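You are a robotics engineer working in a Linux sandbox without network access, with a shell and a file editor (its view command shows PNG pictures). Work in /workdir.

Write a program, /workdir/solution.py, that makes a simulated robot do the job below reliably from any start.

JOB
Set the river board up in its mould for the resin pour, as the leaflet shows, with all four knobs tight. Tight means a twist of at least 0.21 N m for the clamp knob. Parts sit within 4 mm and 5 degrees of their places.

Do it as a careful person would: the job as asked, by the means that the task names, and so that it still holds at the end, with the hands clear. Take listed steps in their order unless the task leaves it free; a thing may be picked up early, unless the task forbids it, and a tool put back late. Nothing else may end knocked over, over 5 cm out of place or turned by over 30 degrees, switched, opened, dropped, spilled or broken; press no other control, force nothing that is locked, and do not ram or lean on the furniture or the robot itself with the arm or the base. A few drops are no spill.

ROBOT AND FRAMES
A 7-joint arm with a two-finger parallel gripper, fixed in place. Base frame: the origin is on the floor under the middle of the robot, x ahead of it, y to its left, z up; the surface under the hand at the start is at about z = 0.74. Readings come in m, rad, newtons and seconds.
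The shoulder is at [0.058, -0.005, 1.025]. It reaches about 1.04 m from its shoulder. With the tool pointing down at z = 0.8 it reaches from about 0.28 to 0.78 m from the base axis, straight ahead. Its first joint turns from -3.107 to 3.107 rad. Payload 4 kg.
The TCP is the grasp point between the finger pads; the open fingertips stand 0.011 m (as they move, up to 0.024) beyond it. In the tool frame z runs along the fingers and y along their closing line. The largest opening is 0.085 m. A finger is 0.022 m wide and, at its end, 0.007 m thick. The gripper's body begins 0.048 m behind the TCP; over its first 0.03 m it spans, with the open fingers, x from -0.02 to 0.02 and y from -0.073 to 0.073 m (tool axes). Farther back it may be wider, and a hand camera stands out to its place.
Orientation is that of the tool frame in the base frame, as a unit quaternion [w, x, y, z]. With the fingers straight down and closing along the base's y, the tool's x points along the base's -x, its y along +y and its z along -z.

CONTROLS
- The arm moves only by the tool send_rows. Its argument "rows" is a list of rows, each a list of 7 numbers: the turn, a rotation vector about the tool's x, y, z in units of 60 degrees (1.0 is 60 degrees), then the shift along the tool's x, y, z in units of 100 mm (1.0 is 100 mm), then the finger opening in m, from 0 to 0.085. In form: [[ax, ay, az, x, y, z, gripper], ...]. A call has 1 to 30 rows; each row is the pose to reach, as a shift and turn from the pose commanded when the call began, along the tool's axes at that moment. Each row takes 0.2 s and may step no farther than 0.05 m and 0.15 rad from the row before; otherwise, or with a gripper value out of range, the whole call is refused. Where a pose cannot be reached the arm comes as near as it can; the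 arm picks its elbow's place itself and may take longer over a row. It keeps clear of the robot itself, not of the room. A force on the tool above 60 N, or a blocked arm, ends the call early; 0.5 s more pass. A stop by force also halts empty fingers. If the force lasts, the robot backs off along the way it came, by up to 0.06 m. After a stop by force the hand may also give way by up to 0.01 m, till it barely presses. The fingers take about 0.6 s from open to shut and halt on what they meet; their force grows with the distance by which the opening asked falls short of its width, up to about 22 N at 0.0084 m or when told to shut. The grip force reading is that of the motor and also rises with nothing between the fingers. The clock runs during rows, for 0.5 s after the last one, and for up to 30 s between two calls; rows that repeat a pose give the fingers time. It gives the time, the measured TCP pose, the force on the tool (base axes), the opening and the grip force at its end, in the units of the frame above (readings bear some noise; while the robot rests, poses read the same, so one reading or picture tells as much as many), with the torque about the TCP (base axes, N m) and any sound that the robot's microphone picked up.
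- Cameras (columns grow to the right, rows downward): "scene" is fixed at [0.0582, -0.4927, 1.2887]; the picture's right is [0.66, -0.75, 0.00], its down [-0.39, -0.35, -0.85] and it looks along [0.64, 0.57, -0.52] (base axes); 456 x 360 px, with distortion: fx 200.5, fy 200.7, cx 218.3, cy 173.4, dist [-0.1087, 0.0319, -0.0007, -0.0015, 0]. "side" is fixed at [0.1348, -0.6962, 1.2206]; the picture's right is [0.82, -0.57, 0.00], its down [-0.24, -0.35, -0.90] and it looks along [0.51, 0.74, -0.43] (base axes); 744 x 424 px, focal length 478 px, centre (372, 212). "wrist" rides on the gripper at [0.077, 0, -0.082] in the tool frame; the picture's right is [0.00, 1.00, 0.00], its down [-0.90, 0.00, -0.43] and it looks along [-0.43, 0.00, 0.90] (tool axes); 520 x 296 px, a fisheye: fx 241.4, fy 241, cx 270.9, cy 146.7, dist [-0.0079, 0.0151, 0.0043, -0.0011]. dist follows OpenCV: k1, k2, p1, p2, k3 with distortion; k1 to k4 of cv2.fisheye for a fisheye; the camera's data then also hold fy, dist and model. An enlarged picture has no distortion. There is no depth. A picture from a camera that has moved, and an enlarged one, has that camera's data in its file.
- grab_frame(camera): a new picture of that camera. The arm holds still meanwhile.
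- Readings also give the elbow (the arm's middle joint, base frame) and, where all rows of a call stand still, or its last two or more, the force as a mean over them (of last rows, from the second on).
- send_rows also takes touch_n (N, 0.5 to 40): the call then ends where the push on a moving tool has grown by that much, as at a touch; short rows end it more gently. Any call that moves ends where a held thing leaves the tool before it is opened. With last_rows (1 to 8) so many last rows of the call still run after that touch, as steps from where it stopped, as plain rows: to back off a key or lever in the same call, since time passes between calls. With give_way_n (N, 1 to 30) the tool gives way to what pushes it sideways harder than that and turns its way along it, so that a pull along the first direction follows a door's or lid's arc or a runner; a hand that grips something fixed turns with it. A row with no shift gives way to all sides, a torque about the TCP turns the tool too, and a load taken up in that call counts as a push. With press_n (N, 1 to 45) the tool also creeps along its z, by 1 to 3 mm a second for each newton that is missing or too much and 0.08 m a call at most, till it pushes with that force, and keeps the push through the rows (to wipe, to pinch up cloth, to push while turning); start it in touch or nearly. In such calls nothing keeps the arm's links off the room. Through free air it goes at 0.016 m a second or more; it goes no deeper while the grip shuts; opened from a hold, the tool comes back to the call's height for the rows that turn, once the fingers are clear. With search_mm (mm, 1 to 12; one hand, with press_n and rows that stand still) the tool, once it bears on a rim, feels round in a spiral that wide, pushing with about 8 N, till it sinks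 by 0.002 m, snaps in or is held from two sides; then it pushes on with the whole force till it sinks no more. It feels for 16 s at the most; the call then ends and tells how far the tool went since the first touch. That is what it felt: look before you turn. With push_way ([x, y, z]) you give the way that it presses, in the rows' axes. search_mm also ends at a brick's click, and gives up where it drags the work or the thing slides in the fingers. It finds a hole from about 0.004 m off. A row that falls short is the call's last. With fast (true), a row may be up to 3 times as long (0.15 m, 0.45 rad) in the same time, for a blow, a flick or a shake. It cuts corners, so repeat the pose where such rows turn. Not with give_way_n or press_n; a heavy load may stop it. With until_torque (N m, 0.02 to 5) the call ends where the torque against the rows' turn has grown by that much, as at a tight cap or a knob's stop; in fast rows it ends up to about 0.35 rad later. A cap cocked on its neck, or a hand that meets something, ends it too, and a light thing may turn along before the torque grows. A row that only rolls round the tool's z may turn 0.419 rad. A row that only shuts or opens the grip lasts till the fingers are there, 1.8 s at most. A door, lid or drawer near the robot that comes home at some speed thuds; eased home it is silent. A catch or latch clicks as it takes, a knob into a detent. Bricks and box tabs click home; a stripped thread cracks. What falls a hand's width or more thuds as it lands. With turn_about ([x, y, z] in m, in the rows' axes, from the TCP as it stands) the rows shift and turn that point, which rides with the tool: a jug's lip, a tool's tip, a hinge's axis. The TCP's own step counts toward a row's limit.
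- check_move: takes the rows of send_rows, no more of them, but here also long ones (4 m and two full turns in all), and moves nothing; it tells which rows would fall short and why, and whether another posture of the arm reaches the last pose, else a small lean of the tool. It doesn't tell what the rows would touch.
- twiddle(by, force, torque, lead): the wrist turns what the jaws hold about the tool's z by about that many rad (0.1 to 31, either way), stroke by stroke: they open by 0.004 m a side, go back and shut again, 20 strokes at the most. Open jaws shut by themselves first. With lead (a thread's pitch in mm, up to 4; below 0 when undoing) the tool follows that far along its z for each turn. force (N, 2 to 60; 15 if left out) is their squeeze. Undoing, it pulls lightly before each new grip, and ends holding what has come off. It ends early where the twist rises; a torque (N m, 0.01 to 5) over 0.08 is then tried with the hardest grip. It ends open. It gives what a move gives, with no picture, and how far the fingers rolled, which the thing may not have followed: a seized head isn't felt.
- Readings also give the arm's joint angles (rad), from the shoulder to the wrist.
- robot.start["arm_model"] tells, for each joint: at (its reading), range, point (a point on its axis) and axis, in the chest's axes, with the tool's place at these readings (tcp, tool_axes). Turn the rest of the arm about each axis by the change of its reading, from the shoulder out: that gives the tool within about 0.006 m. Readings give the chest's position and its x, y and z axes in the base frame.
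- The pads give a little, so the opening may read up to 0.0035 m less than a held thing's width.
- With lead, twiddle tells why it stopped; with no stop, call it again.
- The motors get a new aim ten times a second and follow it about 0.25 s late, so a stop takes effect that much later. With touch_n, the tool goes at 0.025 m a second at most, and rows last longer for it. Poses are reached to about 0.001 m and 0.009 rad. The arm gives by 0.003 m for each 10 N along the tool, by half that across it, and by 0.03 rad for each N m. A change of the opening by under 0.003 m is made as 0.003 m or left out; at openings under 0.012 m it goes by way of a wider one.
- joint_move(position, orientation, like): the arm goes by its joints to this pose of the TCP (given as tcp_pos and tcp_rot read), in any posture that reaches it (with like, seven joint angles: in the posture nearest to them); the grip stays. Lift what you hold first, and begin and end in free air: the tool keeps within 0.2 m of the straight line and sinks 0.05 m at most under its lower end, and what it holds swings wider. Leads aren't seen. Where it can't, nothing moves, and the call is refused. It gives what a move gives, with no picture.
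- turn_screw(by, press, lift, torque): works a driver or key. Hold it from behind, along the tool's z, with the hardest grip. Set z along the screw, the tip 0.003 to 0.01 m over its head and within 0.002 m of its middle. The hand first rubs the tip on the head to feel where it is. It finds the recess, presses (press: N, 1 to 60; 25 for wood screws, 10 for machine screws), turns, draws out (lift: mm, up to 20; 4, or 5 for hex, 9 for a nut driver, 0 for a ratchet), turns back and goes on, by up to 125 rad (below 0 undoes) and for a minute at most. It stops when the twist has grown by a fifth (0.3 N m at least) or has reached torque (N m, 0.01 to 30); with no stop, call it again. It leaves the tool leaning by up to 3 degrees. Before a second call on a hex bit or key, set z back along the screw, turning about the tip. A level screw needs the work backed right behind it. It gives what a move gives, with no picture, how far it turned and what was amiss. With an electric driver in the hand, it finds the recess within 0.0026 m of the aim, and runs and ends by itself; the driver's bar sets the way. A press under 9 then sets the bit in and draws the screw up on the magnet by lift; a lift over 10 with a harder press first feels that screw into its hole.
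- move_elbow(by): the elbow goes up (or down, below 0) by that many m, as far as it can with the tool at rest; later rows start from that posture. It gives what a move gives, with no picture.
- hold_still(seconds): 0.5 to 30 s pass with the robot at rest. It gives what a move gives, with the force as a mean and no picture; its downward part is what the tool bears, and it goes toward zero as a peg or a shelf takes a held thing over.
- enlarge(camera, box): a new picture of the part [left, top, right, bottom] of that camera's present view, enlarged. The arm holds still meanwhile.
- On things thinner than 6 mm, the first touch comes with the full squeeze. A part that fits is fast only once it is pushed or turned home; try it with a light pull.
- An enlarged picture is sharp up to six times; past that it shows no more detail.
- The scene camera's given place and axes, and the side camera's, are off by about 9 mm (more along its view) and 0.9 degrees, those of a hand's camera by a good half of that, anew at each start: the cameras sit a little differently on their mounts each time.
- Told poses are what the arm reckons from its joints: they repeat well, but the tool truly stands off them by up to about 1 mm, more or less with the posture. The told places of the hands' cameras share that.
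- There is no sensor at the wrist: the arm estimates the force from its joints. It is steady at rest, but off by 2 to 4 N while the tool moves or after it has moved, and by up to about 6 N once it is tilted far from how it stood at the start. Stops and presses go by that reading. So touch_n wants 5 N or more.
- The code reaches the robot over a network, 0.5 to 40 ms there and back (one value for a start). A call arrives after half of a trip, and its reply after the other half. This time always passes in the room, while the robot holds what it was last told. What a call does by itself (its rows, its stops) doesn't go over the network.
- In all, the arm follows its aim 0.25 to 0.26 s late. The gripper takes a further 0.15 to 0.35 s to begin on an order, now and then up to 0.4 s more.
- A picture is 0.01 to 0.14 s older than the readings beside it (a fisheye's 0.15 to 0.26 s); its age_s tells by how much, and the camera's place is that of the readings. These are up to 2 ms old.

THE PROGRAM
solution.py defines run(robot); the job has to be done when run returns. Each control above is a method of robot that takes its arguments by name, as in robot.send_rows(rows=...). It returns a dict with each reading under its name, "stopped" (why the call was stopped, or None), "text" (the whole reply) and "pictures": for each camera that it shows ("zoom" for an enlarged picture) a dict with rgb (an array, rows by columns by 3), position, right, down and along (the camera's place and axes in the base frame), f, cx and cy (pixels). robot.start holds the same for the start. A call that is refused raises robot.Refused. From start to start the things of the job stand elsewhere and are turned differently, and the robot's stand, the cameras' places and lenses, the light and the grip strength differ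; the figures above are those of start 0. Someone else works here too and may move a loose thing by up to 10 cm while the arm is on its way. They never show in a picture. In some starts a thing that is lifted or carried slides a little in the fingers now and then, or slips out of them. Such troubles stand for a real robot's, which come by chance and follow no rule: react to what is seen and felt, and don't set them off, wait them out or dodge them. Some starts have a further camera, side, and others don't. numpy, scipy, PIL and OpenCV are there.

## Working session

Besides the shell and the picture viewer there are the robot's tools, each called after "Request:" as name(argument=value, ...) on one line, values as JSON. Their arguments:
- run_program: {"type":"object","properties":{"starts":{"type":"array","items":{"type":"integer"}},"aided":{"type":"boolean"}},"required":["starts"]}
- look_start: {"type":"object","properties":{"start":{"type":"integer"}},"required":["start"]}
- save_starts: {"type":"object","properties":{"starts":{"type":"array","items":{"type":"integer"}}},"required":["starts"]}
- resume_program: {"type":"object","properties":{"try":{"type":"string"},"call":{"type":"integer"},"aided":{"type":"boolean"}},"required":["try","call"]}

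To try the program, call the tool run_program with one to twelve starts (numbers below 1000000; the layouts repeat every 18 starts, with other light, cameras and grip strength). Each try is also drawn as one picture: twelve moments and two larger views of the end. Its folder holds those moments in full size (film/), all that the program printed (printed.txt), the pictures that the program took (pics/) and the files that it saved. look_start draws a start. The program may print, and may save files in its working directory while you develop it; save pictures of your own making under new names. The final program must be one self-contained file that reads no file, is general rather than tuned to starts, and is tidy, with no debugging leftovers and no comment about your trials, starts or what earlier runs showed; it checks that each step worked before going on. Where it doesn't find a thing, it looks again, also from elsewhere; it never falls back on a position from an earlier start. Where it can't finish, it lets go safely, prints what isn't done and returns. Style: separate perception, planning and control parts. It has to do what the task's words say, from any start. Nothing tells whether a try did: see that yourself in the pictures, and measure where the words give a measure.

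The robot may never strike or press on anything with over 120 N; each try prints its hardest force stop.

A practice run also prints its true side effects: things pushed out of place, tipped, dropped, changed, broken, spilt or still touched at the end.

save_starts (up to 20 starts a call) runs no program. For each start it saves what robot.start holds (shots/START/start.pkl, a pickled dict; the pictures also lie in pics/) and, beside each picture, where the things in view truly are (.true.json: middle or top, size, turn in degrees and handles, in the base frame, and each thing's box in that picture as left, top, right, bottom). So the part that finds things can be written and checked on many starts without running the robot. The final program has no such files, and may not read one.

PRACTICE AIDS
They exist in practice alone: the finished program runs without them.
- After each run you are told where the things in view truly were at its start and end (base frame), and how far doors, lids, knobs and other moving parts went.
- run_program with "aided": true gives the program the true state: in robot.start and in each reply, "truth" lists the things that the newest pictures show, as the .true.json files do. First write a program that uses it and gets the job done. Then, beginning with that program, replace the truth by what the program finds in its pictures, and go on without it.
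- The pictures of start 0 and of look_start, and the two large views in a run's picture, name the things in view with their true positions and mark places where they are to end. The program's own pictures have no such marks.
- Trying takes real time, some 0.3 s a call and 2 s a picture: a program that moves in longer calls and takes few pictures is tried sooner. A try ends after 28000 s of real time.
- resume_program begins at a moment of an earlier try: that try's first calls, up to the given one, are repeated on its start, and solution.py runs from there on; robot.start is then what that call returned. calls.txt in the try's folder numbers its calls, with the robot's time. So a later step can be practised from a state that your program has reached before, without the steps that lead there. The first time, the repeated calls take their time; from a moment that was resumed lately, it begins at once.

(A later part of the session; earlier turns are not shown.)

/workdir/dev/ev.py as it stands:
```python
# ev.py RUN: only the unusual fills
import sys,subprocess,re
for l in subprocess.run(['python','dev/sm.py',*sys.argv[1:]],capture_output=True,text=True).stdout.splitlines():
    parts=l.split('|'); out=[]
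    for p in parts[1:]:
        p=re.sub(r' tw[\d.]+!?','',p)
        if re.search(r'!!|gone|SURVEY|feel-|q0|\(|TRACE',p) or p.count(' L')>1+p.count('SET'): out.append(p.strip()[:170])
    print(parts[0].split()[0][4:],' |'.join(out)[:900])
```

Request:
run_program(starts=[7005,7006,7008,7013,7017,7019,7021,7029,7032,7033,7034,7036])

```text
start 7005: the program ran to its end; ended at 2049 s after 716 calls; force stops 0; side effects: none; picture: runs/040_start7005/film.png
truly, at the start (base frame, m): mould base middle [0.564, 0.13, 0.785], turned -88.0 degrees; long mould wall middle [0.5, 0.562, 0.768], turned 0.0 degrees; short mould wall middle [0.58, -0.188, 0.768], turned -90.0 degrees; hold-down bar middle [0.56, -0.078, 0.756], turned -90.0 degrees; long mould wall middle [0.5, 0.513, 0.768], turned 0.0 degrees; short mould wall middle [0.58, -0.243, 0.768], turned -90.0 degrees; hold-down bar middle [0.56, -0.133, 0.756], turned -90.0 degrees; dark wood slab middle [0.5, 0.452, 0.758], turned 0.0 degrees; pale wood slab middle [0.5, 0.357, 0.758], turned 0.0 degrees; bow-tie key middle [0.388, 0.013, 0.755], turned 111.0 degrees; bow-tie key middle [0.389, -0.133, 0.763], turned -90.0 degrees; bow-tie key middle [0.338, -0.179, 0.763], turned 89.0 degrees; pressure pad middle [0.675, -0.294, 0.754], turned 30.0 degrees; pressure pad middle [0.585, -0.302, 0.758], turned -90.0 degrees; pressure pad middle [0.501, -0.348, 0.752], turned -2.0 degrees; pressure pad middle [0.624, -0.306, 0.758], turned -74.0 degrees
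truly, at the end (base frame, m): mould base middle [0.564, 0.13, 0.785], turned -88.0 degrees; long mould wall middle [0.644, 0.133, 0.78], turned 92.0 degrees; short mould wall middle [0.569, -0.002, 0.78], turned -88.0 degrees; hold-down bar middle [0.561, 0.225, 0.808], turned -88.0 degrees; long mould wall middle [0.485, 0.126, 0.78], turned -88.0 degrees; short mould wall middle [0.559, 0.261, 0.78], turned -88.0 degrees; hold-down bar middle [0.568, 0.035, 0.808], turned -88.0 degrees; dark wood slab middle [0.521, 0.129, 0.77], turned -88.0 degrees; pale wood slab middle [0.607, 0.13, 0.77], turned -88.0 degrees; bow-tie key middle [0.573, 0.082, 0.775], turned 91.0 degrees; bow-tie key middle [0.568, 0.13, 0.775], turned -88.0 degrees; bow-tie key middle [0.56, 0.177, 0.775], turned 91.0 degrees; pressure pad middle [0.52, 0.033, 0.79], turned -136.0 degrees; pressure pad middle [0.617, 0.036, 0.79], turned -53.0 degrees; pressure pad middle [0.513, 0.224, 0.79], turned -31.0 degrees; pressure pad middle [0.608, 0.226, 0.79], turned -36.0 degrees
The board is set up and its knobs are tight.
placed 19 clock 2049 real 3689 cpu 136

start 7006: the program ran to its end; ended at 1980 s after 694 calls; force stops 0; side effects: none; picture: runs/040_start7006/film.png
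truly, at the start (base frame, m): mould base middle [0.53, 0.18, 0.785], turned -90.0 degrees; long mould wall middle [0.513, 0.611, 0.768], turned -2.0 degrees; short mould wall middle [0.58, -0.138, 0.768], turned -90.0 degrees; hold-down bar middle [0.56, -0.028, 0.756], turned -90.0 degrees; long mould wall middle [0.511, 0.562, 0.768], turned -2.0 degrees; short mould wall middle [0.58, -0.193, 0.768], turned -90.0 degrees; hold-down bar middle [0.56, -0.083, 0.756], turned -90.0 degrees; dark wood slab middle [0.509, 0.501, 0.758], turned -2.0 degrees; pale wood slab middle [0.506, 0.406, 0.758], turned -2.0 degrees; bow-tie key middle [0.384, 0.022, 0.76], turned 3.0 degrees; bow-tie key middle [0.389, -0.083, 0.763], turned -90.0 degrees; bow-tie key middle [0.389, -0.138, 0.763], turned -90.0 degrees; pressure pad middle [0.643, -0.231, 0.758], turned 46.0 degrees; pressure pad middle [0.585, -0.252, 0.758], turned -90.0 degrees; pressure pad middle [0.53, -0.252, 0.758], turned -90.0 degrees; pressure pad middle [0.475, -0.252, 0.758], turned -90.0 degrees
truly, at the end (base frame, m): mould base middle [0.53, 0.18, 0.785], turned -90.0 degrees; long mould wall middle [0.61, 0.18, 0.78], turned 90.0 degrees; short mould wall middle [0.531, 0.049, 0.78], turned -90.0 degrees; hold-down bar middle [0.531, 0.085, 0.808], turned -90.0 degrees; long mould wall middle [0.451, 0.18, 0.78], turned -90.0 degrees; short mould wall middle [0.531, 0.311, 0.78], turned -90.0 degrees; hold-down bar middle [0.53, 0.275, 0.808], turned -90.0 degrees; dark wood slab middle [0.487, 0.181, 0.77], turned -90.0 degrees; pale wood slab middle [0.573, 0.181, 0.77], turned -90.0 degrees; bow-tie key middle [0.537, 0.133, 0.775], turned -90.0 degrees; bow-tie key middle [0.534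, 0.181, 0.775], turned -90.0 degrees; bow-tie key middle [0.528, 0.228, 0.775], turned -90.0 degrees; pressure pad middle [0.483, 0.275, 0.79], turned 44.0 degrees; pressure pad middle [0.578, 0.085, 0.79], turned -71.0 degrees; pressure pad middle [0.483, 0.086, 0.79], turned -60.0 degrees; pressure pad middle [0.578, 0.275, 0.79], turned -34.0 degrees
The board is set up and its knobs are tight.
placed 19 clock 1980 real 3681 cpu 163

start 7008: the program ran to its end; ended at 2123 s after 719 calls; force stops 0; side effects: none; picture: runs/040_start7008/film.png
truly, at the start (base frame, m): mould base middle [0.48, 0.08, 0.785], turned -90.0 degrees; long mould wall middle [0.45, 0.512, 0.768], turned 0.0 degrees; short mould wall middle [0.726, -0.219, 0.76], turned 13.0 degrees; hold-down bar middle [0.51, -0.128, 0.756], turned -90.0 degrees; long mould wall middle [0.45, 0.463, 0.768], turned 0.0 degrees; short mould wall middle [0.53, -0.293, 0.768], turned -90.0 degrees; hold-down bar middle [0.51, -0.183, 0.756], turned -90.0 degrees; dark wood slab middle [0.45, 0.402, 0.758], turned 0.0 degrees; pale wood slab middle [0.45, 0.307, 0.758], turned 0.0 degrees; bow-tie key middle [0.347, -0.068, 0.759], turned -172.0 degrees; bow-tie key middle [0.314, -0.171, 0.763], turned 70.0 degrees; bow-tie key middle [0.339, -0.238, 0.763], turned -90.0 degrees; pressure pad middle [0.626, -0.374, 0.754], turned 63.0 degrees; pressure pad middle [0.569, -0.386, 0.754], turned 9.0 degrees; pressure pad middle [0.552, -0.343, 0.758], turned 98.0 degrees; pressure pad middle [0.425, -0.352, 0.758], turned -90.0 degrees
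truly, at the end (base frame, m): mould base middle [0.48, 0.08, 0.785], turned -90.0 degrees; long mould wall middle [0.4, 0.08, 0.78], turned -90.0 degrees; short mould wall middle [0.48, -0.051, 0.78], turned 90.0 degrees; hold-down bar middle [0.48, 0.174, 0.808], turned -90.0 degrees; long mould wall middle [0.56, 0.08, 0.78], turned 90.0 degrees; short mould wall middle [0.48, 0.212, 0.78], turned -90.0 degrees; hold-down bar middle [0.48, -0.016, 0.808], turned -90.0 degrees; dark wood slab middle [0.438, 0.081, 0.77], turned -90.0 degrees; pale wood slab middle [0.523, 0.081, 0.77], turned -90.0 degrees; bow-tie key middle [0.484, 0.081, 0.775], turned 90.0 degrees; bow-tie key middle [0.487, 0.034, 0.775], turned 90.0 degrees; bow-tie key middle [0.477, 0.13, 0.775], turned -90.0 degrees; pressure pad middle [0.434, 0.175, 0.79], turned -135.0 degrees; pressure pad middle [0.433, -0.015, 0.79], turned -40.0 degrees; pressure pad middle [0.528, 0.175, 0.79], turned 127.0 degrees; pressure pad middle [0.528, -0.015, 0.79], turned -73.0 degrees
The board is set up and its knobs are tight.
placed 19 clock 2123 real 3949 cpu 163

start 7013: the program ran to its end; ended at 2027 s after 739 calls; force stops 0; side effects: none; picture: runs/040_start7013/film.png
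truly, at the start (base frame, m): mould base middle [0.48, 0.13, 0.785], turned -90.0 degrees; long mould wall middle [0.458, 0.561, 0.768], turned -3.0 degrees; short mould wall middle [0.656, -0.214, 0.76], turned -168.0 degrees; hold-down bar middle [0.51, -0.078, 0.756], turned -90.0 degrees; long mould wall middle [0.456, 0.512, 0.768], turned -3.0 degrees; short mould wall middle [0.53, -0.243, 0.768], turned -90.0 degrees; hold-down bar middle [0.51, -0.133, 0.756], turned -90.0 degrees; dark wood slab middle [0.42, 0.46, 0.758], turned 179.0 degrees; pale wood slab middle [0.448, 0.356, 0.758], turned -3.0 degrees; bow-tie key middle [0.318, -0.041, 0.761], turned 45.0 degrees; bow-tie key middle [0.339, -0.133, 0.763], turned -90.0 degrees; bow-tie key middle [0.382, -0.177, 0.763], turned 86.0 degrees; pressure pad middle [0.588, -0.287, 0.758], turned 10.0 degrees; pressure pad middle [0.542, -0.306, 0.758], turned -42.0 degrees; pressure pad middle [0.48, -0.302, 0.758], turned -90.0 degrees; pressure pad middle [0.425, -0.302, 0.758], turned -90.0 degrees
truly, at the end (base frame, m): mould base middle [0.48, 0.13, 0.785], turned -90.0 degrees; long mould wall middle [0.4, 0.131, 0.78], turned -90.0 degrees; short mould wall middle [0.481, 0.0, 0.78], turned -90.0 degrees; hold-down bar middle [0.48, 0.036, 0.808], turned -90.0 degrees; long mould wall middle [0.559, 0.131, 0.78], turned 90.0 degrees; short mould wall middle [0.481, 0.262, 0.78], turned -90.0 degrees; hold-down bar middle [0.481, 0.226, 0.808], turned -90.0 degrees; dark wood slab middle [0.437, 0.132, 0.77], turned -90.0 degrees; pale wood slab middle [0.523, 0.131, 0.77], turned -90.0 degrees; bow-tie key middle [0.477, 0.18, 0.775], turned 90.0 degrees; bow-tie key middle [0.484,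 0.131, 0.775], turned -90.0 degrees; bow-tie key middle [0.487, 0.084, 0.775], turned 90.0 degrees; pressure pad middle [0.433, 0.037, 0.79], turned 75.0 degrees; pressure pad middle [0.433, 0.227, 0.79], turned 15.0 degrees; pressure pad middle [0.528, 0.226, 0.79], turned -60.0 degrees; pressure pad middle [0.528, 0.036, 0.79], turned -49.0 degrees
Setback: the dark slab isn't where it was.
The board is set up and its knobs are tight.
placed 19 clock 2027 real 3754 cpu 211

start 7017: the program ran to its end; ended at 1930 s after 711 calls; force stops 0; side effects: none; picture: runs/040_start7017/film.png
truly, at the start (base frame, m): mould base middle [0.532, 0.077, 0.785], turned -91.0 degrees; long mould wall middle [0.59, 0.514, 0.768], turned -11.0 degrees; short mould wall middle [0.619, -0.259, 0.768], turned 76.0 degrees; hold-down bar middle [0.56, -0.137, 0.756], turned -91.0 degrees; long mould wall middle [0.504, 0.473, 0.768], turned -5.0 degrees; short mould wall middle [0.576, -0.303, 0.768], turned -91.0 degrees; hold-down bar middle [0.559, -0.192, 0.756], turned -91.0 degrees; dark wood slab middle [0.499, 0.412, 0.758], turned -5.0 degrees; pale wood slab middle [0.505, 0.316, 0.758], turned -4.0 degrees; bow-tie key middle [0.355, -0.057, 0.755], turned -101.0 degrees; bow-tie key middle [0.388, -0.188, 0.763], turned -91.0 degrees; bow-tie key middle [0.386, -0.243, 0.763], turned -91.0 degrees; pressure pad middle [0.628, -0.342, 0.758], turned -168.0 degrees; pressure pad middle [0.579, -0.362, 0.758], turned -91.0 degrees; pressure pad middle [0.537, -0.346, 0.758], turned -126.0 degrees; pressure pad middle [0.47, -0.328, 0.758], turned -136.0 degrees
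truly, at the end (base frame, m): mould base middle [0.532, 0.077, 0.785], turned -91.0 degrees; long mould wall middle [0.452, 0.079, 0.78], turned -91.0 degrees; short mould wall middle [0.531, -0.053, 0.78], turned 89.0 degrees; hold-down bar middle [0.533, 0.173, 0.808], turned -91.0 degrees; long mould wall middle [0.612, 0.077, 0.78], turned 89.0 degrees; short mould wall middle [0.533, 0.209, 0.78], turned -91.0 degrees; hold-down bar middle [0.532, -0.018, 0.808], turned -91.0 degrees; dark wood slab middle [0.489, 0.079, 0.77], turned -91.0 degrees; pale wood slab middle [0.575, 0.078, 0.77], turned -91.0 degrees; bow-tie key middle [0.538, 0.03, 0.775], turned -91.0 degrees; bow-tie key middle [0.535, 0.078, 0.775], turned -91.0 degrees; bow-tie key middle [0.53, 0.127, 0.775], turned -91.0 degrees; pressure pad middle [0.579, -0.018, 0.79], turned -133.0 degrees; pressure pad middle [0.582, 0.171, 0.79], turned -55.0 degrees; pressure pad middle [0.486, 0.174, 0.79], turned -88.0 degrees; pressure pad middle [0.483, -0.016, 0.79], turned -91.0 degrees
Setback: the long wall slipped out of the fingers.
Setback: the key isn't where it was.
The board is set up and its knobs are tight.
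placed 19 clock 1930 real 3517 cpu 124

start 7019: the program ran to its end; ended at 2091 s after 707 calls; force stops 0; side effects: none; picture: runs/040_start7019/film.png
truly, at the start (base frame, m): mould base middle [0.53, 0.03, 0.785], turned -90.0 degrees; long mould wall middle [0.558, 0.483, 0.768], turned -177.0 degrees; short mould wall middle [0.769, -0.257, 0.76], turned -158.0 degrees; hold-down bar middle [0.56, -0.178, 0.756], turned -90.0 degrees; long mould wall middle [0.495, 0.425, 0.768], turned 3.0 degrees; short mould wall middle [0.565, -0.302, 0.768], turned -117.0 degrees; hold-down bar middle [0.56, -0.233, 0.756], turned -90.0 degrees; dark wood slab middle [0.498, 0.364, 0.758], turned 3.0 degrees; pale wood slab middle [0.502, 0.269, 0.758], turned 3.0 degrees; bow-tie key middle [0.35, -0.105, 0.755], turned -113.0 degrees; bow-tie key middle [0.389, -0.233, 0.763], turned -90.0 degrees; bow-tie key middle [0.389, -0.288, 0.763], turned -90.0 degrees; pressure pad middle [0.593, -0.435, 0.754], turned 144.0 degrees; pressure pad middle [0.48, -0.436, 0.754], turned 59.0 degrees; pressure pad middle [0.53, -0.402, 0.758], turned -90.0 degrees; pressure pad middle [0.479, -0.38, 0.758], turned -149.0 degrees
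truly, at the end (base frame, m): mould base middle [0.53, 0.03, 0.785], turned -90.0 degrees; long mould wall middle [0.609, 0.03, 0.78], turned 90.0 degrees; short mould wall middle [0.531, -0.101, 0.78], turned -90.0 degrees; hold-down bar middle [0.53, 0.125, 0.808], turned -90.0 degrees; long mould wall middle [0.45, 0.03, 0.78], turned -90.0 degrees; short mould wall middle [0.531, 0.161, 0.78], turned -90.0 degrees; hold-down bar middle [0.53, -0.065, 0.808], turned -90.0 degrees; dark wood slab middle [0.488, 0.029, 0.77], turned -90.0 degrees; pale wood slab middle [0.573, 0.031, 0.77], turned -90.0 degrees; bow-tie key middle [0.533, 0.03, 0.775], turned -89.0 degrees; bow-tie key middle [0.537, -0.018, 0.775], turned -88.0 degrees; bow-tie key middle [0.528, 0.078, 0.775], turned -88.0 degrees; pressure pad middle [0.483, -0.066, 0.79], turned 79.0 degrees; pressure pad middle [0.578, 0.126, 0.79], turned -171.0 degrees; pressure pad middle [0.578, -0.064, 0.79], turned -55.0 degrees; pressure pad middle [0.484, 0.125, 0.79], turned -104.0 degrees
The board is set up and its knobs are tight.
placed 19 clock 2091 real 4021 cpu 207

start 7021: the program ran to its end; ended at 3034 s after 1137 calls; force stops 0; side effects: none; picture: runs/040_start7021/film.png
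truly, at the start (base frame, m): mould base middle [0.63, 0.03, 0.785], turned -90.0 degrees; long mould wall middle [0.574, 0.458, 0.768], turned 2.0 degrees; short mould wall middle [0.681, -0.287, 0.768], turned -90.0 degrees; hold-down bar middle [0.661, -0.177, 0.756], turned -90.0 degrees; long mould wall middle [0.575, 0.409, 0.768], turned 2.0 degrees; short mould wall middle [0.681, -0.342, 0.768], turned -90.0 degrees; hold-down bar middle [0.661, -0.232, 0.756], turned -90.0 degrees; dark wood slab middle [0.577, 0.348, 0.758], turned 2.0 degrees; pale wood slab middle [0.579, 0.253, 0.758], turned 2.0 degrees; bow-tie key middle [0.425, -0.128, 0.752], turned 120.0 degrees; bow-tie key middle [0.49, -0.233, 0.763], turned -90.0 degrees; bow-tie key middle [0.49, -0.288, 0.763], turned -90.0 degrees; pressure pad middle [0.741, -0.401, 0.758], turned -90.0 degrees; pressure pad middle [0.702, -0.449, 0.752], turned -176.0 degrees; pressure pad middle [0.631, -0.401, 0.758], turned -90.0 degrees; pressure pad middle [0.569, -0.38, 0.758], turned -59.0 degrees
truly, at the end (base frame, m): mould base middle [0.628, 0.03, 0.785], turned -90.0 degrees; long mould wall middle [0.549, 0.031, 0.78], turned -90.0 degrees; short mould wall middle [0.628, -0.1, 0.78], turned -90.0 degrees; hold-down bar middle [0.629, 0.125, 0.808], turned -90.0 degrees; long mould wall middle [0.708, 0.031, 0.78], turned 90.0 degrees; short mould wall middle [0.628, 0.162, 0.78], turned -90.0 degrees; hold-down bar middle [0.628, -0.064, 0.808], turned -90.0 degrees; dark wood slab middle [0.585, 0.032, 0.77], turned -90.0 degrees; pale wood slab middle [0.671, 0.032, 0.77], turned -90.0 degrees; bow-tie key middle [0.635, -0.016, 0.775], turned -90.0 degrees; bow-tie key middle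 [0.632, 0.032, 0.775], turned -90.0 degrees; bow-tie key middle [0.626, 0.08, 0.775], turned -90.0 degrees; pressure pad middle [0.677, -0.064, 0.79], turned -75.0 degrees; pressure pad middle [0.582, 0.126, 0.79], turned 32.0 degrees; pressure pad middle [0.581, -0.064, 0.79], turned -56.0 degrees; pressure pad middle [0.677, 0.126, 0.79], turned 11.0 degrees
Setback: the key slipped out of the fingers.
Setback: the fingers didn't close on the knob.
Setback: no knob was found.
Setback: no knob was found.
The board is set up and its knobs are tight.
placed 19 clock 3034 real 5113 cpu 530

start 7029: the program ran to its end; ended at 2005 s after 707 calls; force stops 0; side effects: none; picture: runs/040_start7029/film.png
truly, at the start (base frame, m): mould base middle [0.613, 0.232, 0.785], turned -88.0 degrees; long mould wall middle [0.55, 0.662, 0.768], turned 0.0 degrees; short mould wall middle [0.63, -0.088, 0.768], turned -90.0 degrees; hold-down bar middle [0.61, 0.022, 0.756], turned -90.0 degrees; long mould wall middle [0.526, 0.616, 0.768], turned -178.0 degrees; short mould wall middle [0.63, -0.143, 0.768], turned -90.0 degrees; hold-down bar middle [0.61, -0.033, 0.756], turned -90.0 degrees; dark wood slab middle [0.55, 0.552, 0.758], turned 0.0 degrees; pale wood slab middle [0.55, 0.457, 0.758], turned 0.0 degrees; bow-tie key middle [0.393, 0.069, 0.76], turned 30.0 degrees; bow-tie key middle [0.4, -0.028, 0.763], turned -93.0 degrees; bow-tie key middle [0.439, -0.088, 0.763], turned -90.0 degrees; pressure pad middle [0.726, -0.186, 0.754], turned -110.0 degrees; pressure pad middle [0.635, -0.202, 0.758], turned -90.0 degrees; pressure pad middle [0.58, -0.202, 0.758], turned -90.0 degrees; pressure pad middle [0.525, -0.202, 0.758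], turned -90.0 degrees
truly, at the end (base frame, m): mould base middle [0.613, 0.232, 0.785], turned -88.0 degrees; long mould wall middle [0.692, 0.235, 0.78], turned 92.0 degrees; short mould wall middle [0.619, 0.1, 0.78], turned -88.0 degrees; hold-down bar middle [0.609, 0.327, 0.808], turned -87.0 degrees; long mould wall middle [0.533, 0.228, 0.78], turned -88.0 degrees; short mould wall middle [0.607, 0.362, 0.78], turned -88.0 degrees; hold-down bar middle [0.616, 0.136, 0.808], turned -88.0 degrees; dark wood slab middle [0.57, 0.228, 0.77], turned -88.0 degrees; pale wood slab middle [0.656, 0.232, 0.77], turned -88.0 degrees; bow-tie key middle [0.621, 0.182, 0.775], turned 92.0 degrees; bow-tie key middle [0.609, 0.278, 0.775], turned -87.0 degrees; bow-tie key middle [0.617, 0.231, 0.775], turned -87.0 degrees; pressure pad middle [0.562, 0.324, 0.79], turned 36.0 degrees; pressure pad middle [0.657, 0.328, 0.79], turned -41.0 degrees; pressure pad middle [0.664, 0.138, 0.79], turned -61.0 degrees; pressure pad middle [0.57, 0.134, 0.79], turned -71.0 degrees
The board is set up and its knobs are tight.
placed 19 clock 2005 real 3834 cpu 158

start 7032: the program ran to its end; ended at 1993 s after 729 calls; force stops 0; side effects: none; picture: runs/040_start7032/film.png
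truly, at the start (base frame, m): mould base middle [0.497, 0.081, 0.785], turned -92.0 degrees; long mould wall middle [0.441, 0.512, 0.768], turned -2.0 degrees; short mould wall middle [0.722, -0.211, 0.76], turned 9.0 degrees; hold-down bar middle [0.51, -0.128, 0.756], turned -90.0 degrees; long mould wall middle [0.439, 0.463, 0.768], turned -2.0 degrees; short mould wall middle [0.53, -0.293, 0.768], turned -90.0 degrees; hold-down bar middle [0.51, -0.183, 0.756], turned -90.0 degrees; dark wood slab middle [0.437, 0.402, 0.758], turned -2.0 degrees; pale wood slab middle [0.416, 0.316, 0.758], turned 2.0 degrees; bow-tie key middle [0.296, -0.086, 0.76], turned 146.0 degrees; bow-tie key middle [0.339, -0.183, 0.763], turned -90.0 degrees; bow-tie key middle [0.376, -0.227, 0.763], turned -86.0 degrees; pressure pad middle [0.59, -0.352, 0.758], turned -90.0 degrees; pressure pad middle [0.535, -0.352, 0.758], turned -90.0 degrees; pressure pad middle [0.476, -0.334, 0.758], turned -87.0 degrees; pressure pad middle [0.26, -0.372, 0.752], turned -90.0 degrees
truly, at the end (base frame, m): mould base middle [0.496, 0.08, 0.785], turned -92.0 degrees; long mould wall middle [0.576, 0.077, 0.78], turned 88.0 degrees; short mould wall middle [0.492, -0.052, 0.78], turned 88.0 degrees; hold-down bar middle [0.493, -0.015, 0.808], turned -92.0 degrees; long mould wall middle [0.417, 0.082, 0.78], turned -92.0 degrees; short mould wall middle [0.501, 0.211, 0.78], turned -92.0 degrees; hold-down bar middle [0.5, 0.175, 0.808], turned -92.0 degrees; dark wood slab middle [0.453, 0.08, 0.77], turned -92.0 degrees; pale wood slab middle [0.539, 0.078, 0.77], turned -92.0 degrees; bow-tie key middle [0.5, 0.079, 0.775], turned 89.0 degrees; bow-tie key middle [0.502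, 0.031, 0.775], turned -91.0 degrees; bow-tie key middle [0.495, 0.127, 0.775], turned -91.0 degrees; pressure pad middle [0.542, -0.017, 0.79], turned -52.0 degrees; pressure pad middle [0.548, 0.173, 0.79], turned -62.0 degrees; pressure pad middle [0.447, -0.014, 0.79], turned -47.0 degrees; pressure pad middle [0.452, 0.176, 0.79], turned -49.0 degrees
The board is set up and its knobs are tight.
placed 19 clock 1993 real 3720 cpu 165

start 7033: the program ran to its end; ended at 2136 s after 813 calls; force stops 0; side effects: none; picture: runs/040_start7033/film.png
truly, at the start (base frame, m): mould base middle [0.438, 0.23, 0.785], turned -89.0 degrees; long mould wall middle [0.434, 0.712, 0.749], turned 179.0 degrees; short mould wall middle [0.48, -0.088, 0.768], turned -90.0 degrees; hold-down bar middle [0.46, 0.022, 0.756], turned -90.0 degrees; long mould wall middle [0.487, 0.62, 0.768], turned -179.0 degrees; short mould wall middle [0.48, -0.143, 0.768], turned -90.0 degrees; hold-down bar middle [0.46, -0.033, 0.756], turned -90.0 degrees; dark wood slab middle [0.399, 0.558, 0.758], turned -1.0 degrees; pale wood slab middle [0.396, 0.463, 0.758], turned -1.0 degrees; bow-tie key middle [0.289, 0.022, 0.763], turned -90.0 degrees; bow-tie key middle [0.289, -0.033, 0.763], turned -90.0 degrees; bow-tie key middle [0.341, -0.087, 0.763], turned 84.0 degrees; pressure pad middle [0.558, -0.22, 0.758], turned 71.0 degrees; pressure pad middle [0.496, -0.188, 0.758], turned 139.0 degrees; pressure pad middle [0.43, -0.202, 0.758], turned -90.0 degrees; pressure pad middle [0.364, -0.249, 0.752], turned -4.0 degrees
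truly, at the end (base frame, m): mould base middle [0.438, 0.23, 0.785], turned -89.0 degrees; long mould wall middle [0.359, 0.23, 0.78], turned 91.0 degrees; short mould wall middle [0.44, 0.099, 0.78], turned -90.0 degrees; hold-down bar middle [0.438, 0.325, 0.808], turned -89.0 degrees; long mould wall middle [0.518, 0.231, 0.78], turned 91.0 degrees; short mould wall middle [0.437, 0.362, 0.78], turned -90.0 degrees; hold-down bar middle [0.44, 0.135, 0.808], turned -90.0 degrees; dark wood slab middle [0.395, 0.231, 0.77], turned -89.0 degrees; pale wood slab middle [0.481, 0.23, 0.77], turned -89.0 degrees; bow-tie key middle [0.435, 0.278, 0.775], turned -91.0 degrees; bow-tie key middle [0.442, 0.231, 0.775], turned -91.0 degrees; bow-tie key middle [0.445, 0.183, 0.775], turned 89.0 degrees; pressure pad middle [0.392, 0.136, 0.79], turned 101.0 degrees; pressure pad middle [0.488, 0.135, 0.79], turned 126.0 degrees; pressure pad middle [0.486, 0.325, 0.79], turned -69.0 degrees; pressure pad middle [0.39, 0.325, 0.79], turned -135.0 degrees
Setback: the key isn't where it was.
The board is set up and its knobs are tight.
placed 19 clock 2136 real 3937 cpu 186

start 7034: the program ran to its end; ended at 1956 s after 677 calls; force stops 0; side effects: none; picture: runs/040_start7034/film.png
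truly, at the start (base frame, m): mould base middle [0.501, 0.086, 0.785], turned 0.0 degrees; long mould wall middle [0.484, 0.507, 0.768], turned -2.0 degrees; short mould wall middle [0.796, -0.202, 0.76], turned -153.0 degrees; hold-down bar middle [0.56, -0.128, 0.756], turned -90.0 degrees; long mould wall middle [0.482, 0.458, 0.768], turned -2.0 degrees; short mould wall middle [0.58, -0.293, 0.768], turned -90.0 degrees; hold-down bar middle [0.56, -0.183, 0.756], turned -90.0 degrees; dark wood slab middle [0.479, 0.397, 0.758], turned -2.0 degrees; pale wood slab middle [0.475, 0.302, 0.758], turned -2.0 degrees; bow-tie key middle [0.389, -0.128, 0.763], turned -90.0 degrees; bow-tie key middle [0.342, -0.288, 0.763], turned 84.0 degrees; bow-tie key middle [0.389, -0.238, 0.763], turned -90.0 degrees; pressure pad middle [0.663, -0.372, 0.758], turned -88.0 degrees; pressure pad middle [0.585, -0.352, 0.758], turned -90.0 degrees; pressure pad middle [0.54, -0.373, 0.758], turned -121.0 degrees; pressure pad middle [0.475, -0.352, 0.758], turned -90.0 degrees
truly, at the end (base frame, m): mould base middle [0.501, 0.085, 0.785], turned 0.0 degrees; long mould wall middle [0.5, 0.165, 0.78], turned -180.0 degrees; short mould wall middle [0.369, 0.085, 0.78], turned -179.0 degrees; hold-down bar middle [0.405, 0.085, 0.808], turned 0.0 degrees; long mould wall middle [0.502, 0.006, 0.78], turned 0.0 degrees; short mould wall middle [0.632, 0.087, 0.78], turned 1.0 degrees; hold-down bar middle [0.596, 0.086, 0.808], turned 0.0 degrees; dark wood slab middle [0.502, 0.042, 0.77], turned 1.0 degrees; pale wood slab middle [0.5, 0.128, 0.77], turned 0.0 degrees; bow-tie key middle [0.501, 0.089, 0.775], turned 2.0 degrees; bow-tie key middle [0.453, 0.083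, 0.775], turned -178.0 degrees; bow-tie key middle [0.549, 0.093, 0.775], turned 2.0 degrees; pressure pad middle [0.407, 0.039, 0.79], turned 37.0 degrees; pressure pad middle [0.595, 0.134, 0.79], turned 24.0 degrees; pressure pad middle [0.596, 0.04, 0.79], turned 10.0 degrees; pressure pad middle [0.405, 0.133, 0.79], turned 44.0 degrees
The board is set up and its knobs are tight.
placed 19 clock 1956 real 3544 cpu 122

start 7036: the program ran to its end; ended at 2550 s after 884 calls; force stops 0; side effects: none; picture: runs/040_start7036/film.png
truly, at the start (base frame, m): mould base middle [0.58, 0.23, 0.785], turned -90.0 degrees; long mould wall middle [0.573, 0.694, 0.766], turned -16.0 degrees; short mould wall middle [0.829, -0.102, 0.76], turned -17.0 degrees; hold-down bar middle [0.61, 0.022, 0.756], turned -90.0 degrees; long mould wall middle [0.55, 0.613, 0.768], turned 0.0 degrees; short mould wall middle [0.63, -0.143, 0.768], turned -90.0 degrees; hold-down bar middle [0.61, -0.033, 0.756], turned -90.0 degrees; dark wood slab middle [0.55, 0.552, 0.758], turned 0.0 degrees; pale wood slab middle [0.55, 0.457, 0.758], turned 0.0 degrees; bow-tie key middle [0.426, 0.084, 0.759], turned -171.0 degrees; bow-tie key middle [0.439, -0.033, 0.763], turned -90.0 degrees; bow-tie key middle [0.478, -0.078, 0.763], turned 99.0 degrees; pressure pad middle [0.724, -0.196, 0.754], turned 153.0 degrees; pressure pad middle [0.635, -0.202, 0.758], turned -90.0 degrees; pressure pad middle [0.58, -0.202, 0.758], turned -90.0 degrees; pressure pad middle [0.534, -0.193, 0.758], turned 82.0 degrees
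truly, at the end (base frame, m): mould base middle [0.58, 0.23, 0.785], turned -90.0 degrees; long mould wall middle [0.66, 0.229, 0.78], turned 90.0 degrees; short mould wall middle [0.579, 0.098, 0.78], turned 90.0 degrees; hold-down bar middle [0.58, 0.325, 0.808], turned -90.0 degrees; long mould wall middle [0.5, 0.229, 0.78], turned -90.0 degrees; short mould wall middle [0.581, 0.361, 0.78], turned -90.0 degrees; hold-down bar middle [0.58, 0.135, 0.808], turned -90.0 degrees; dark wood slab middle [0.537, 0.228, 0.77], turned -90.0 degrees; pale wood slab middle [0.621, 0.229, 0.77], turned -89.0 degrees; bow-tie key middle [0.585, 0.181, 0.775], turned 90.0 degrees; bow-tie key middle [0.582, 0.229, 0.775], turned -89.0 degrees; bow-tie key middle [0.575, 0.276, 0.775], turned 90.0 degrees; pressure pad middle [0.533, 0.324, 0.79], turned -57.0 degrees; pressure pad middle [0.626, 0.324, 0.79], turned -105.0 degrees; pressure pad middle [0.532, 0.135, 0.79], turned -65.0 degrees; pressure pad middle [0.628, 0.135, 0.79], turned 142.0 degrees
Setback: the pale slab didn't go in.
Setback: the pale slab slipped out of the fingers.
The board is set up and its knobs are tight.
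placed 19 clock 2550 real 4620 cpu 407
```

```bash
cd /workdir && python dev/ev.py 040 2>&1 | cut -c1-200 | head -80 && ls runs | tail -15
```

```text
start7005 361 pad h381(-0.9 -1.3 p0) L1 c |392 pad SET h410(-2.8 2.1 p1) L-2 h435 L0 c
start7006 62 long h79 L65 feel+ h86 feel- h91q0.49 c |228 key h245 L0 c256 q0.59
start7008 60 long h78 L65 feel+ h85(-0.4 -1.8 p1) feel- h90 c |99 short h116(-0.2 6.2 p-0) L0 c |257 key h274(5.5 16.4 p24) L16 feel+ h280q0.39 c |288 key gone294 h311 L0 c |466 bar gone472 h483 L10 f
start7013 119 short SURVEY h158 L1 c |206 dark !!fill the dark slab isn't where it was |216 dark gone222 h239 L1 c |257 key gone263 h274 L-1 c gone292 |292 key h309(-0.0 -1.3 p-0) L2 c |320 key h337 L
start7017 61 long !!fill the long wall slipped out of the fingers |251 key !!fill the key isn't where it was |261 key gone267 h278(-0.2 -1.5 p1) L1 c |461 bar h479(-0.1 -1.3 p-0) L1 c
start7019 225 key h242 L1 c254 q0.59 |254 key h271 L-0 c282 q0.46 |282 key h299 L1 c311 q0.47 |340 pad h359q0.46 L0 c |370 pad h388q0.00 L0 c |399 pad h416 L-0 c427 q0.59 |427 bar h444 L0 c456 q0.55
start7021 29 long h46 L51 feel+ h52q0.46 feel- h57 c |154 pale h172(0.4 2.3 p4) L1 c |227 key gone233 h244 L-0 c gone261 |261 key h278(-0.4 1.5 p0) L1 c |289 key SET h308 L-0 SET !!fill the key slippe
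start7029 284 key h301(-1.0 -1.5 p6) L0 c |397 pad h415 L-1 c428 q0.55 |428 bar h446 L15 feel- h453 c |461 bar h478 L15 feel- h485 c |610 knob SET h632 L-1 h657 L-1 c678 q0.51
start7032 336 pad gone342 h353 L1 c |450 bar h468 L16 feel+ h474(0.3 -1.2 p2) c |483 bar h501 L9 feel+ h507(0.2 -1.4 p-4) c |555 knob gone561 h573 L-1 c
start7033 32 long h51(1.0 2.3 p-0) L3 feel+ h57 c |65 long SET h84(3.4 4.9 p0) L-2 SET h108 L0 h130 L72 feel+ h137 feel+ h141 c |149 short h166 L3 feel- h173 c |315 key !!fill the key isn't where it w
start7034 90 short h108(1.3 6.0 p0) L-1 c |365 pad h383(0.6 1.7 p-0) L0 c |456 bar h473 L11 feel+ h479(0.0 -1.9 p-6) c |487 knob h505(-1.4 -2.1 p-0) L-2 c
start7036 32 long h49 L56 feel- h56 c |154 pale h172q0.00 L11 feel- h179q0.00 feel- h184q0.00 h189q0.00 L11 feel- h196q0.00 feel- h201q0.00 h206q0.00 L11 feel- h213q0.00 feel- h218q0.00 h223q0.00 L10 
037_start4012
038_start3996
039_start3998
040_start7005
040_start7006
040_start7008
040_start7013
040_start7017
040_start7019
040_start7021
040_start7029
040_start7032
040_start7033
040_start7034
040_start7036
```

```bash
cd /workdir && python tmp/ins.py 040 2>&1 | cut -c1-200 | head -60; ls runs/040_start7033; ls runs/040_start7033/film
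```

```text
== long wall: 24 inserts; straight in 10; one feel 10; relifts 0
   
== short wall: 24 inserts; straight in 22; one feel 2; relifts 0
   
== pale slab: 14 inserts; straight in 13; one feel 0; relifts 2
   040/7036@168 L11 Fn(0) Fn(0) L11 Fn(0) Fn(0) L11 Fn(0) Fn(0) L10 Fn(0) Fn(0) X
== dark slab: 12 inserts; straight in 12; one feel 0; relifts 0
   
== key: 36 inserts; straight in 34; one feel 2; relifts 0
   
== pad: 48 inserts; straight in 48; one feel 0; relifts 0
   
== bar: 24 inserts; straight in 13; one feel 11; relifts 0
   
== knob: 48 inserts; straight in 47; one feel 1; relifts 0
   
calls.txt
film
film.png
log.pkl
log.txt
pics
printed.txt
solution.py
00_0s.png
01_36s.png
02_137s.png
03_195s.png
04_276s.png
05_392s.png
06_598s.png
07_818s.png
08_1070s.png
09_1374s.png
10_1819s.png
11_2136s.png
```

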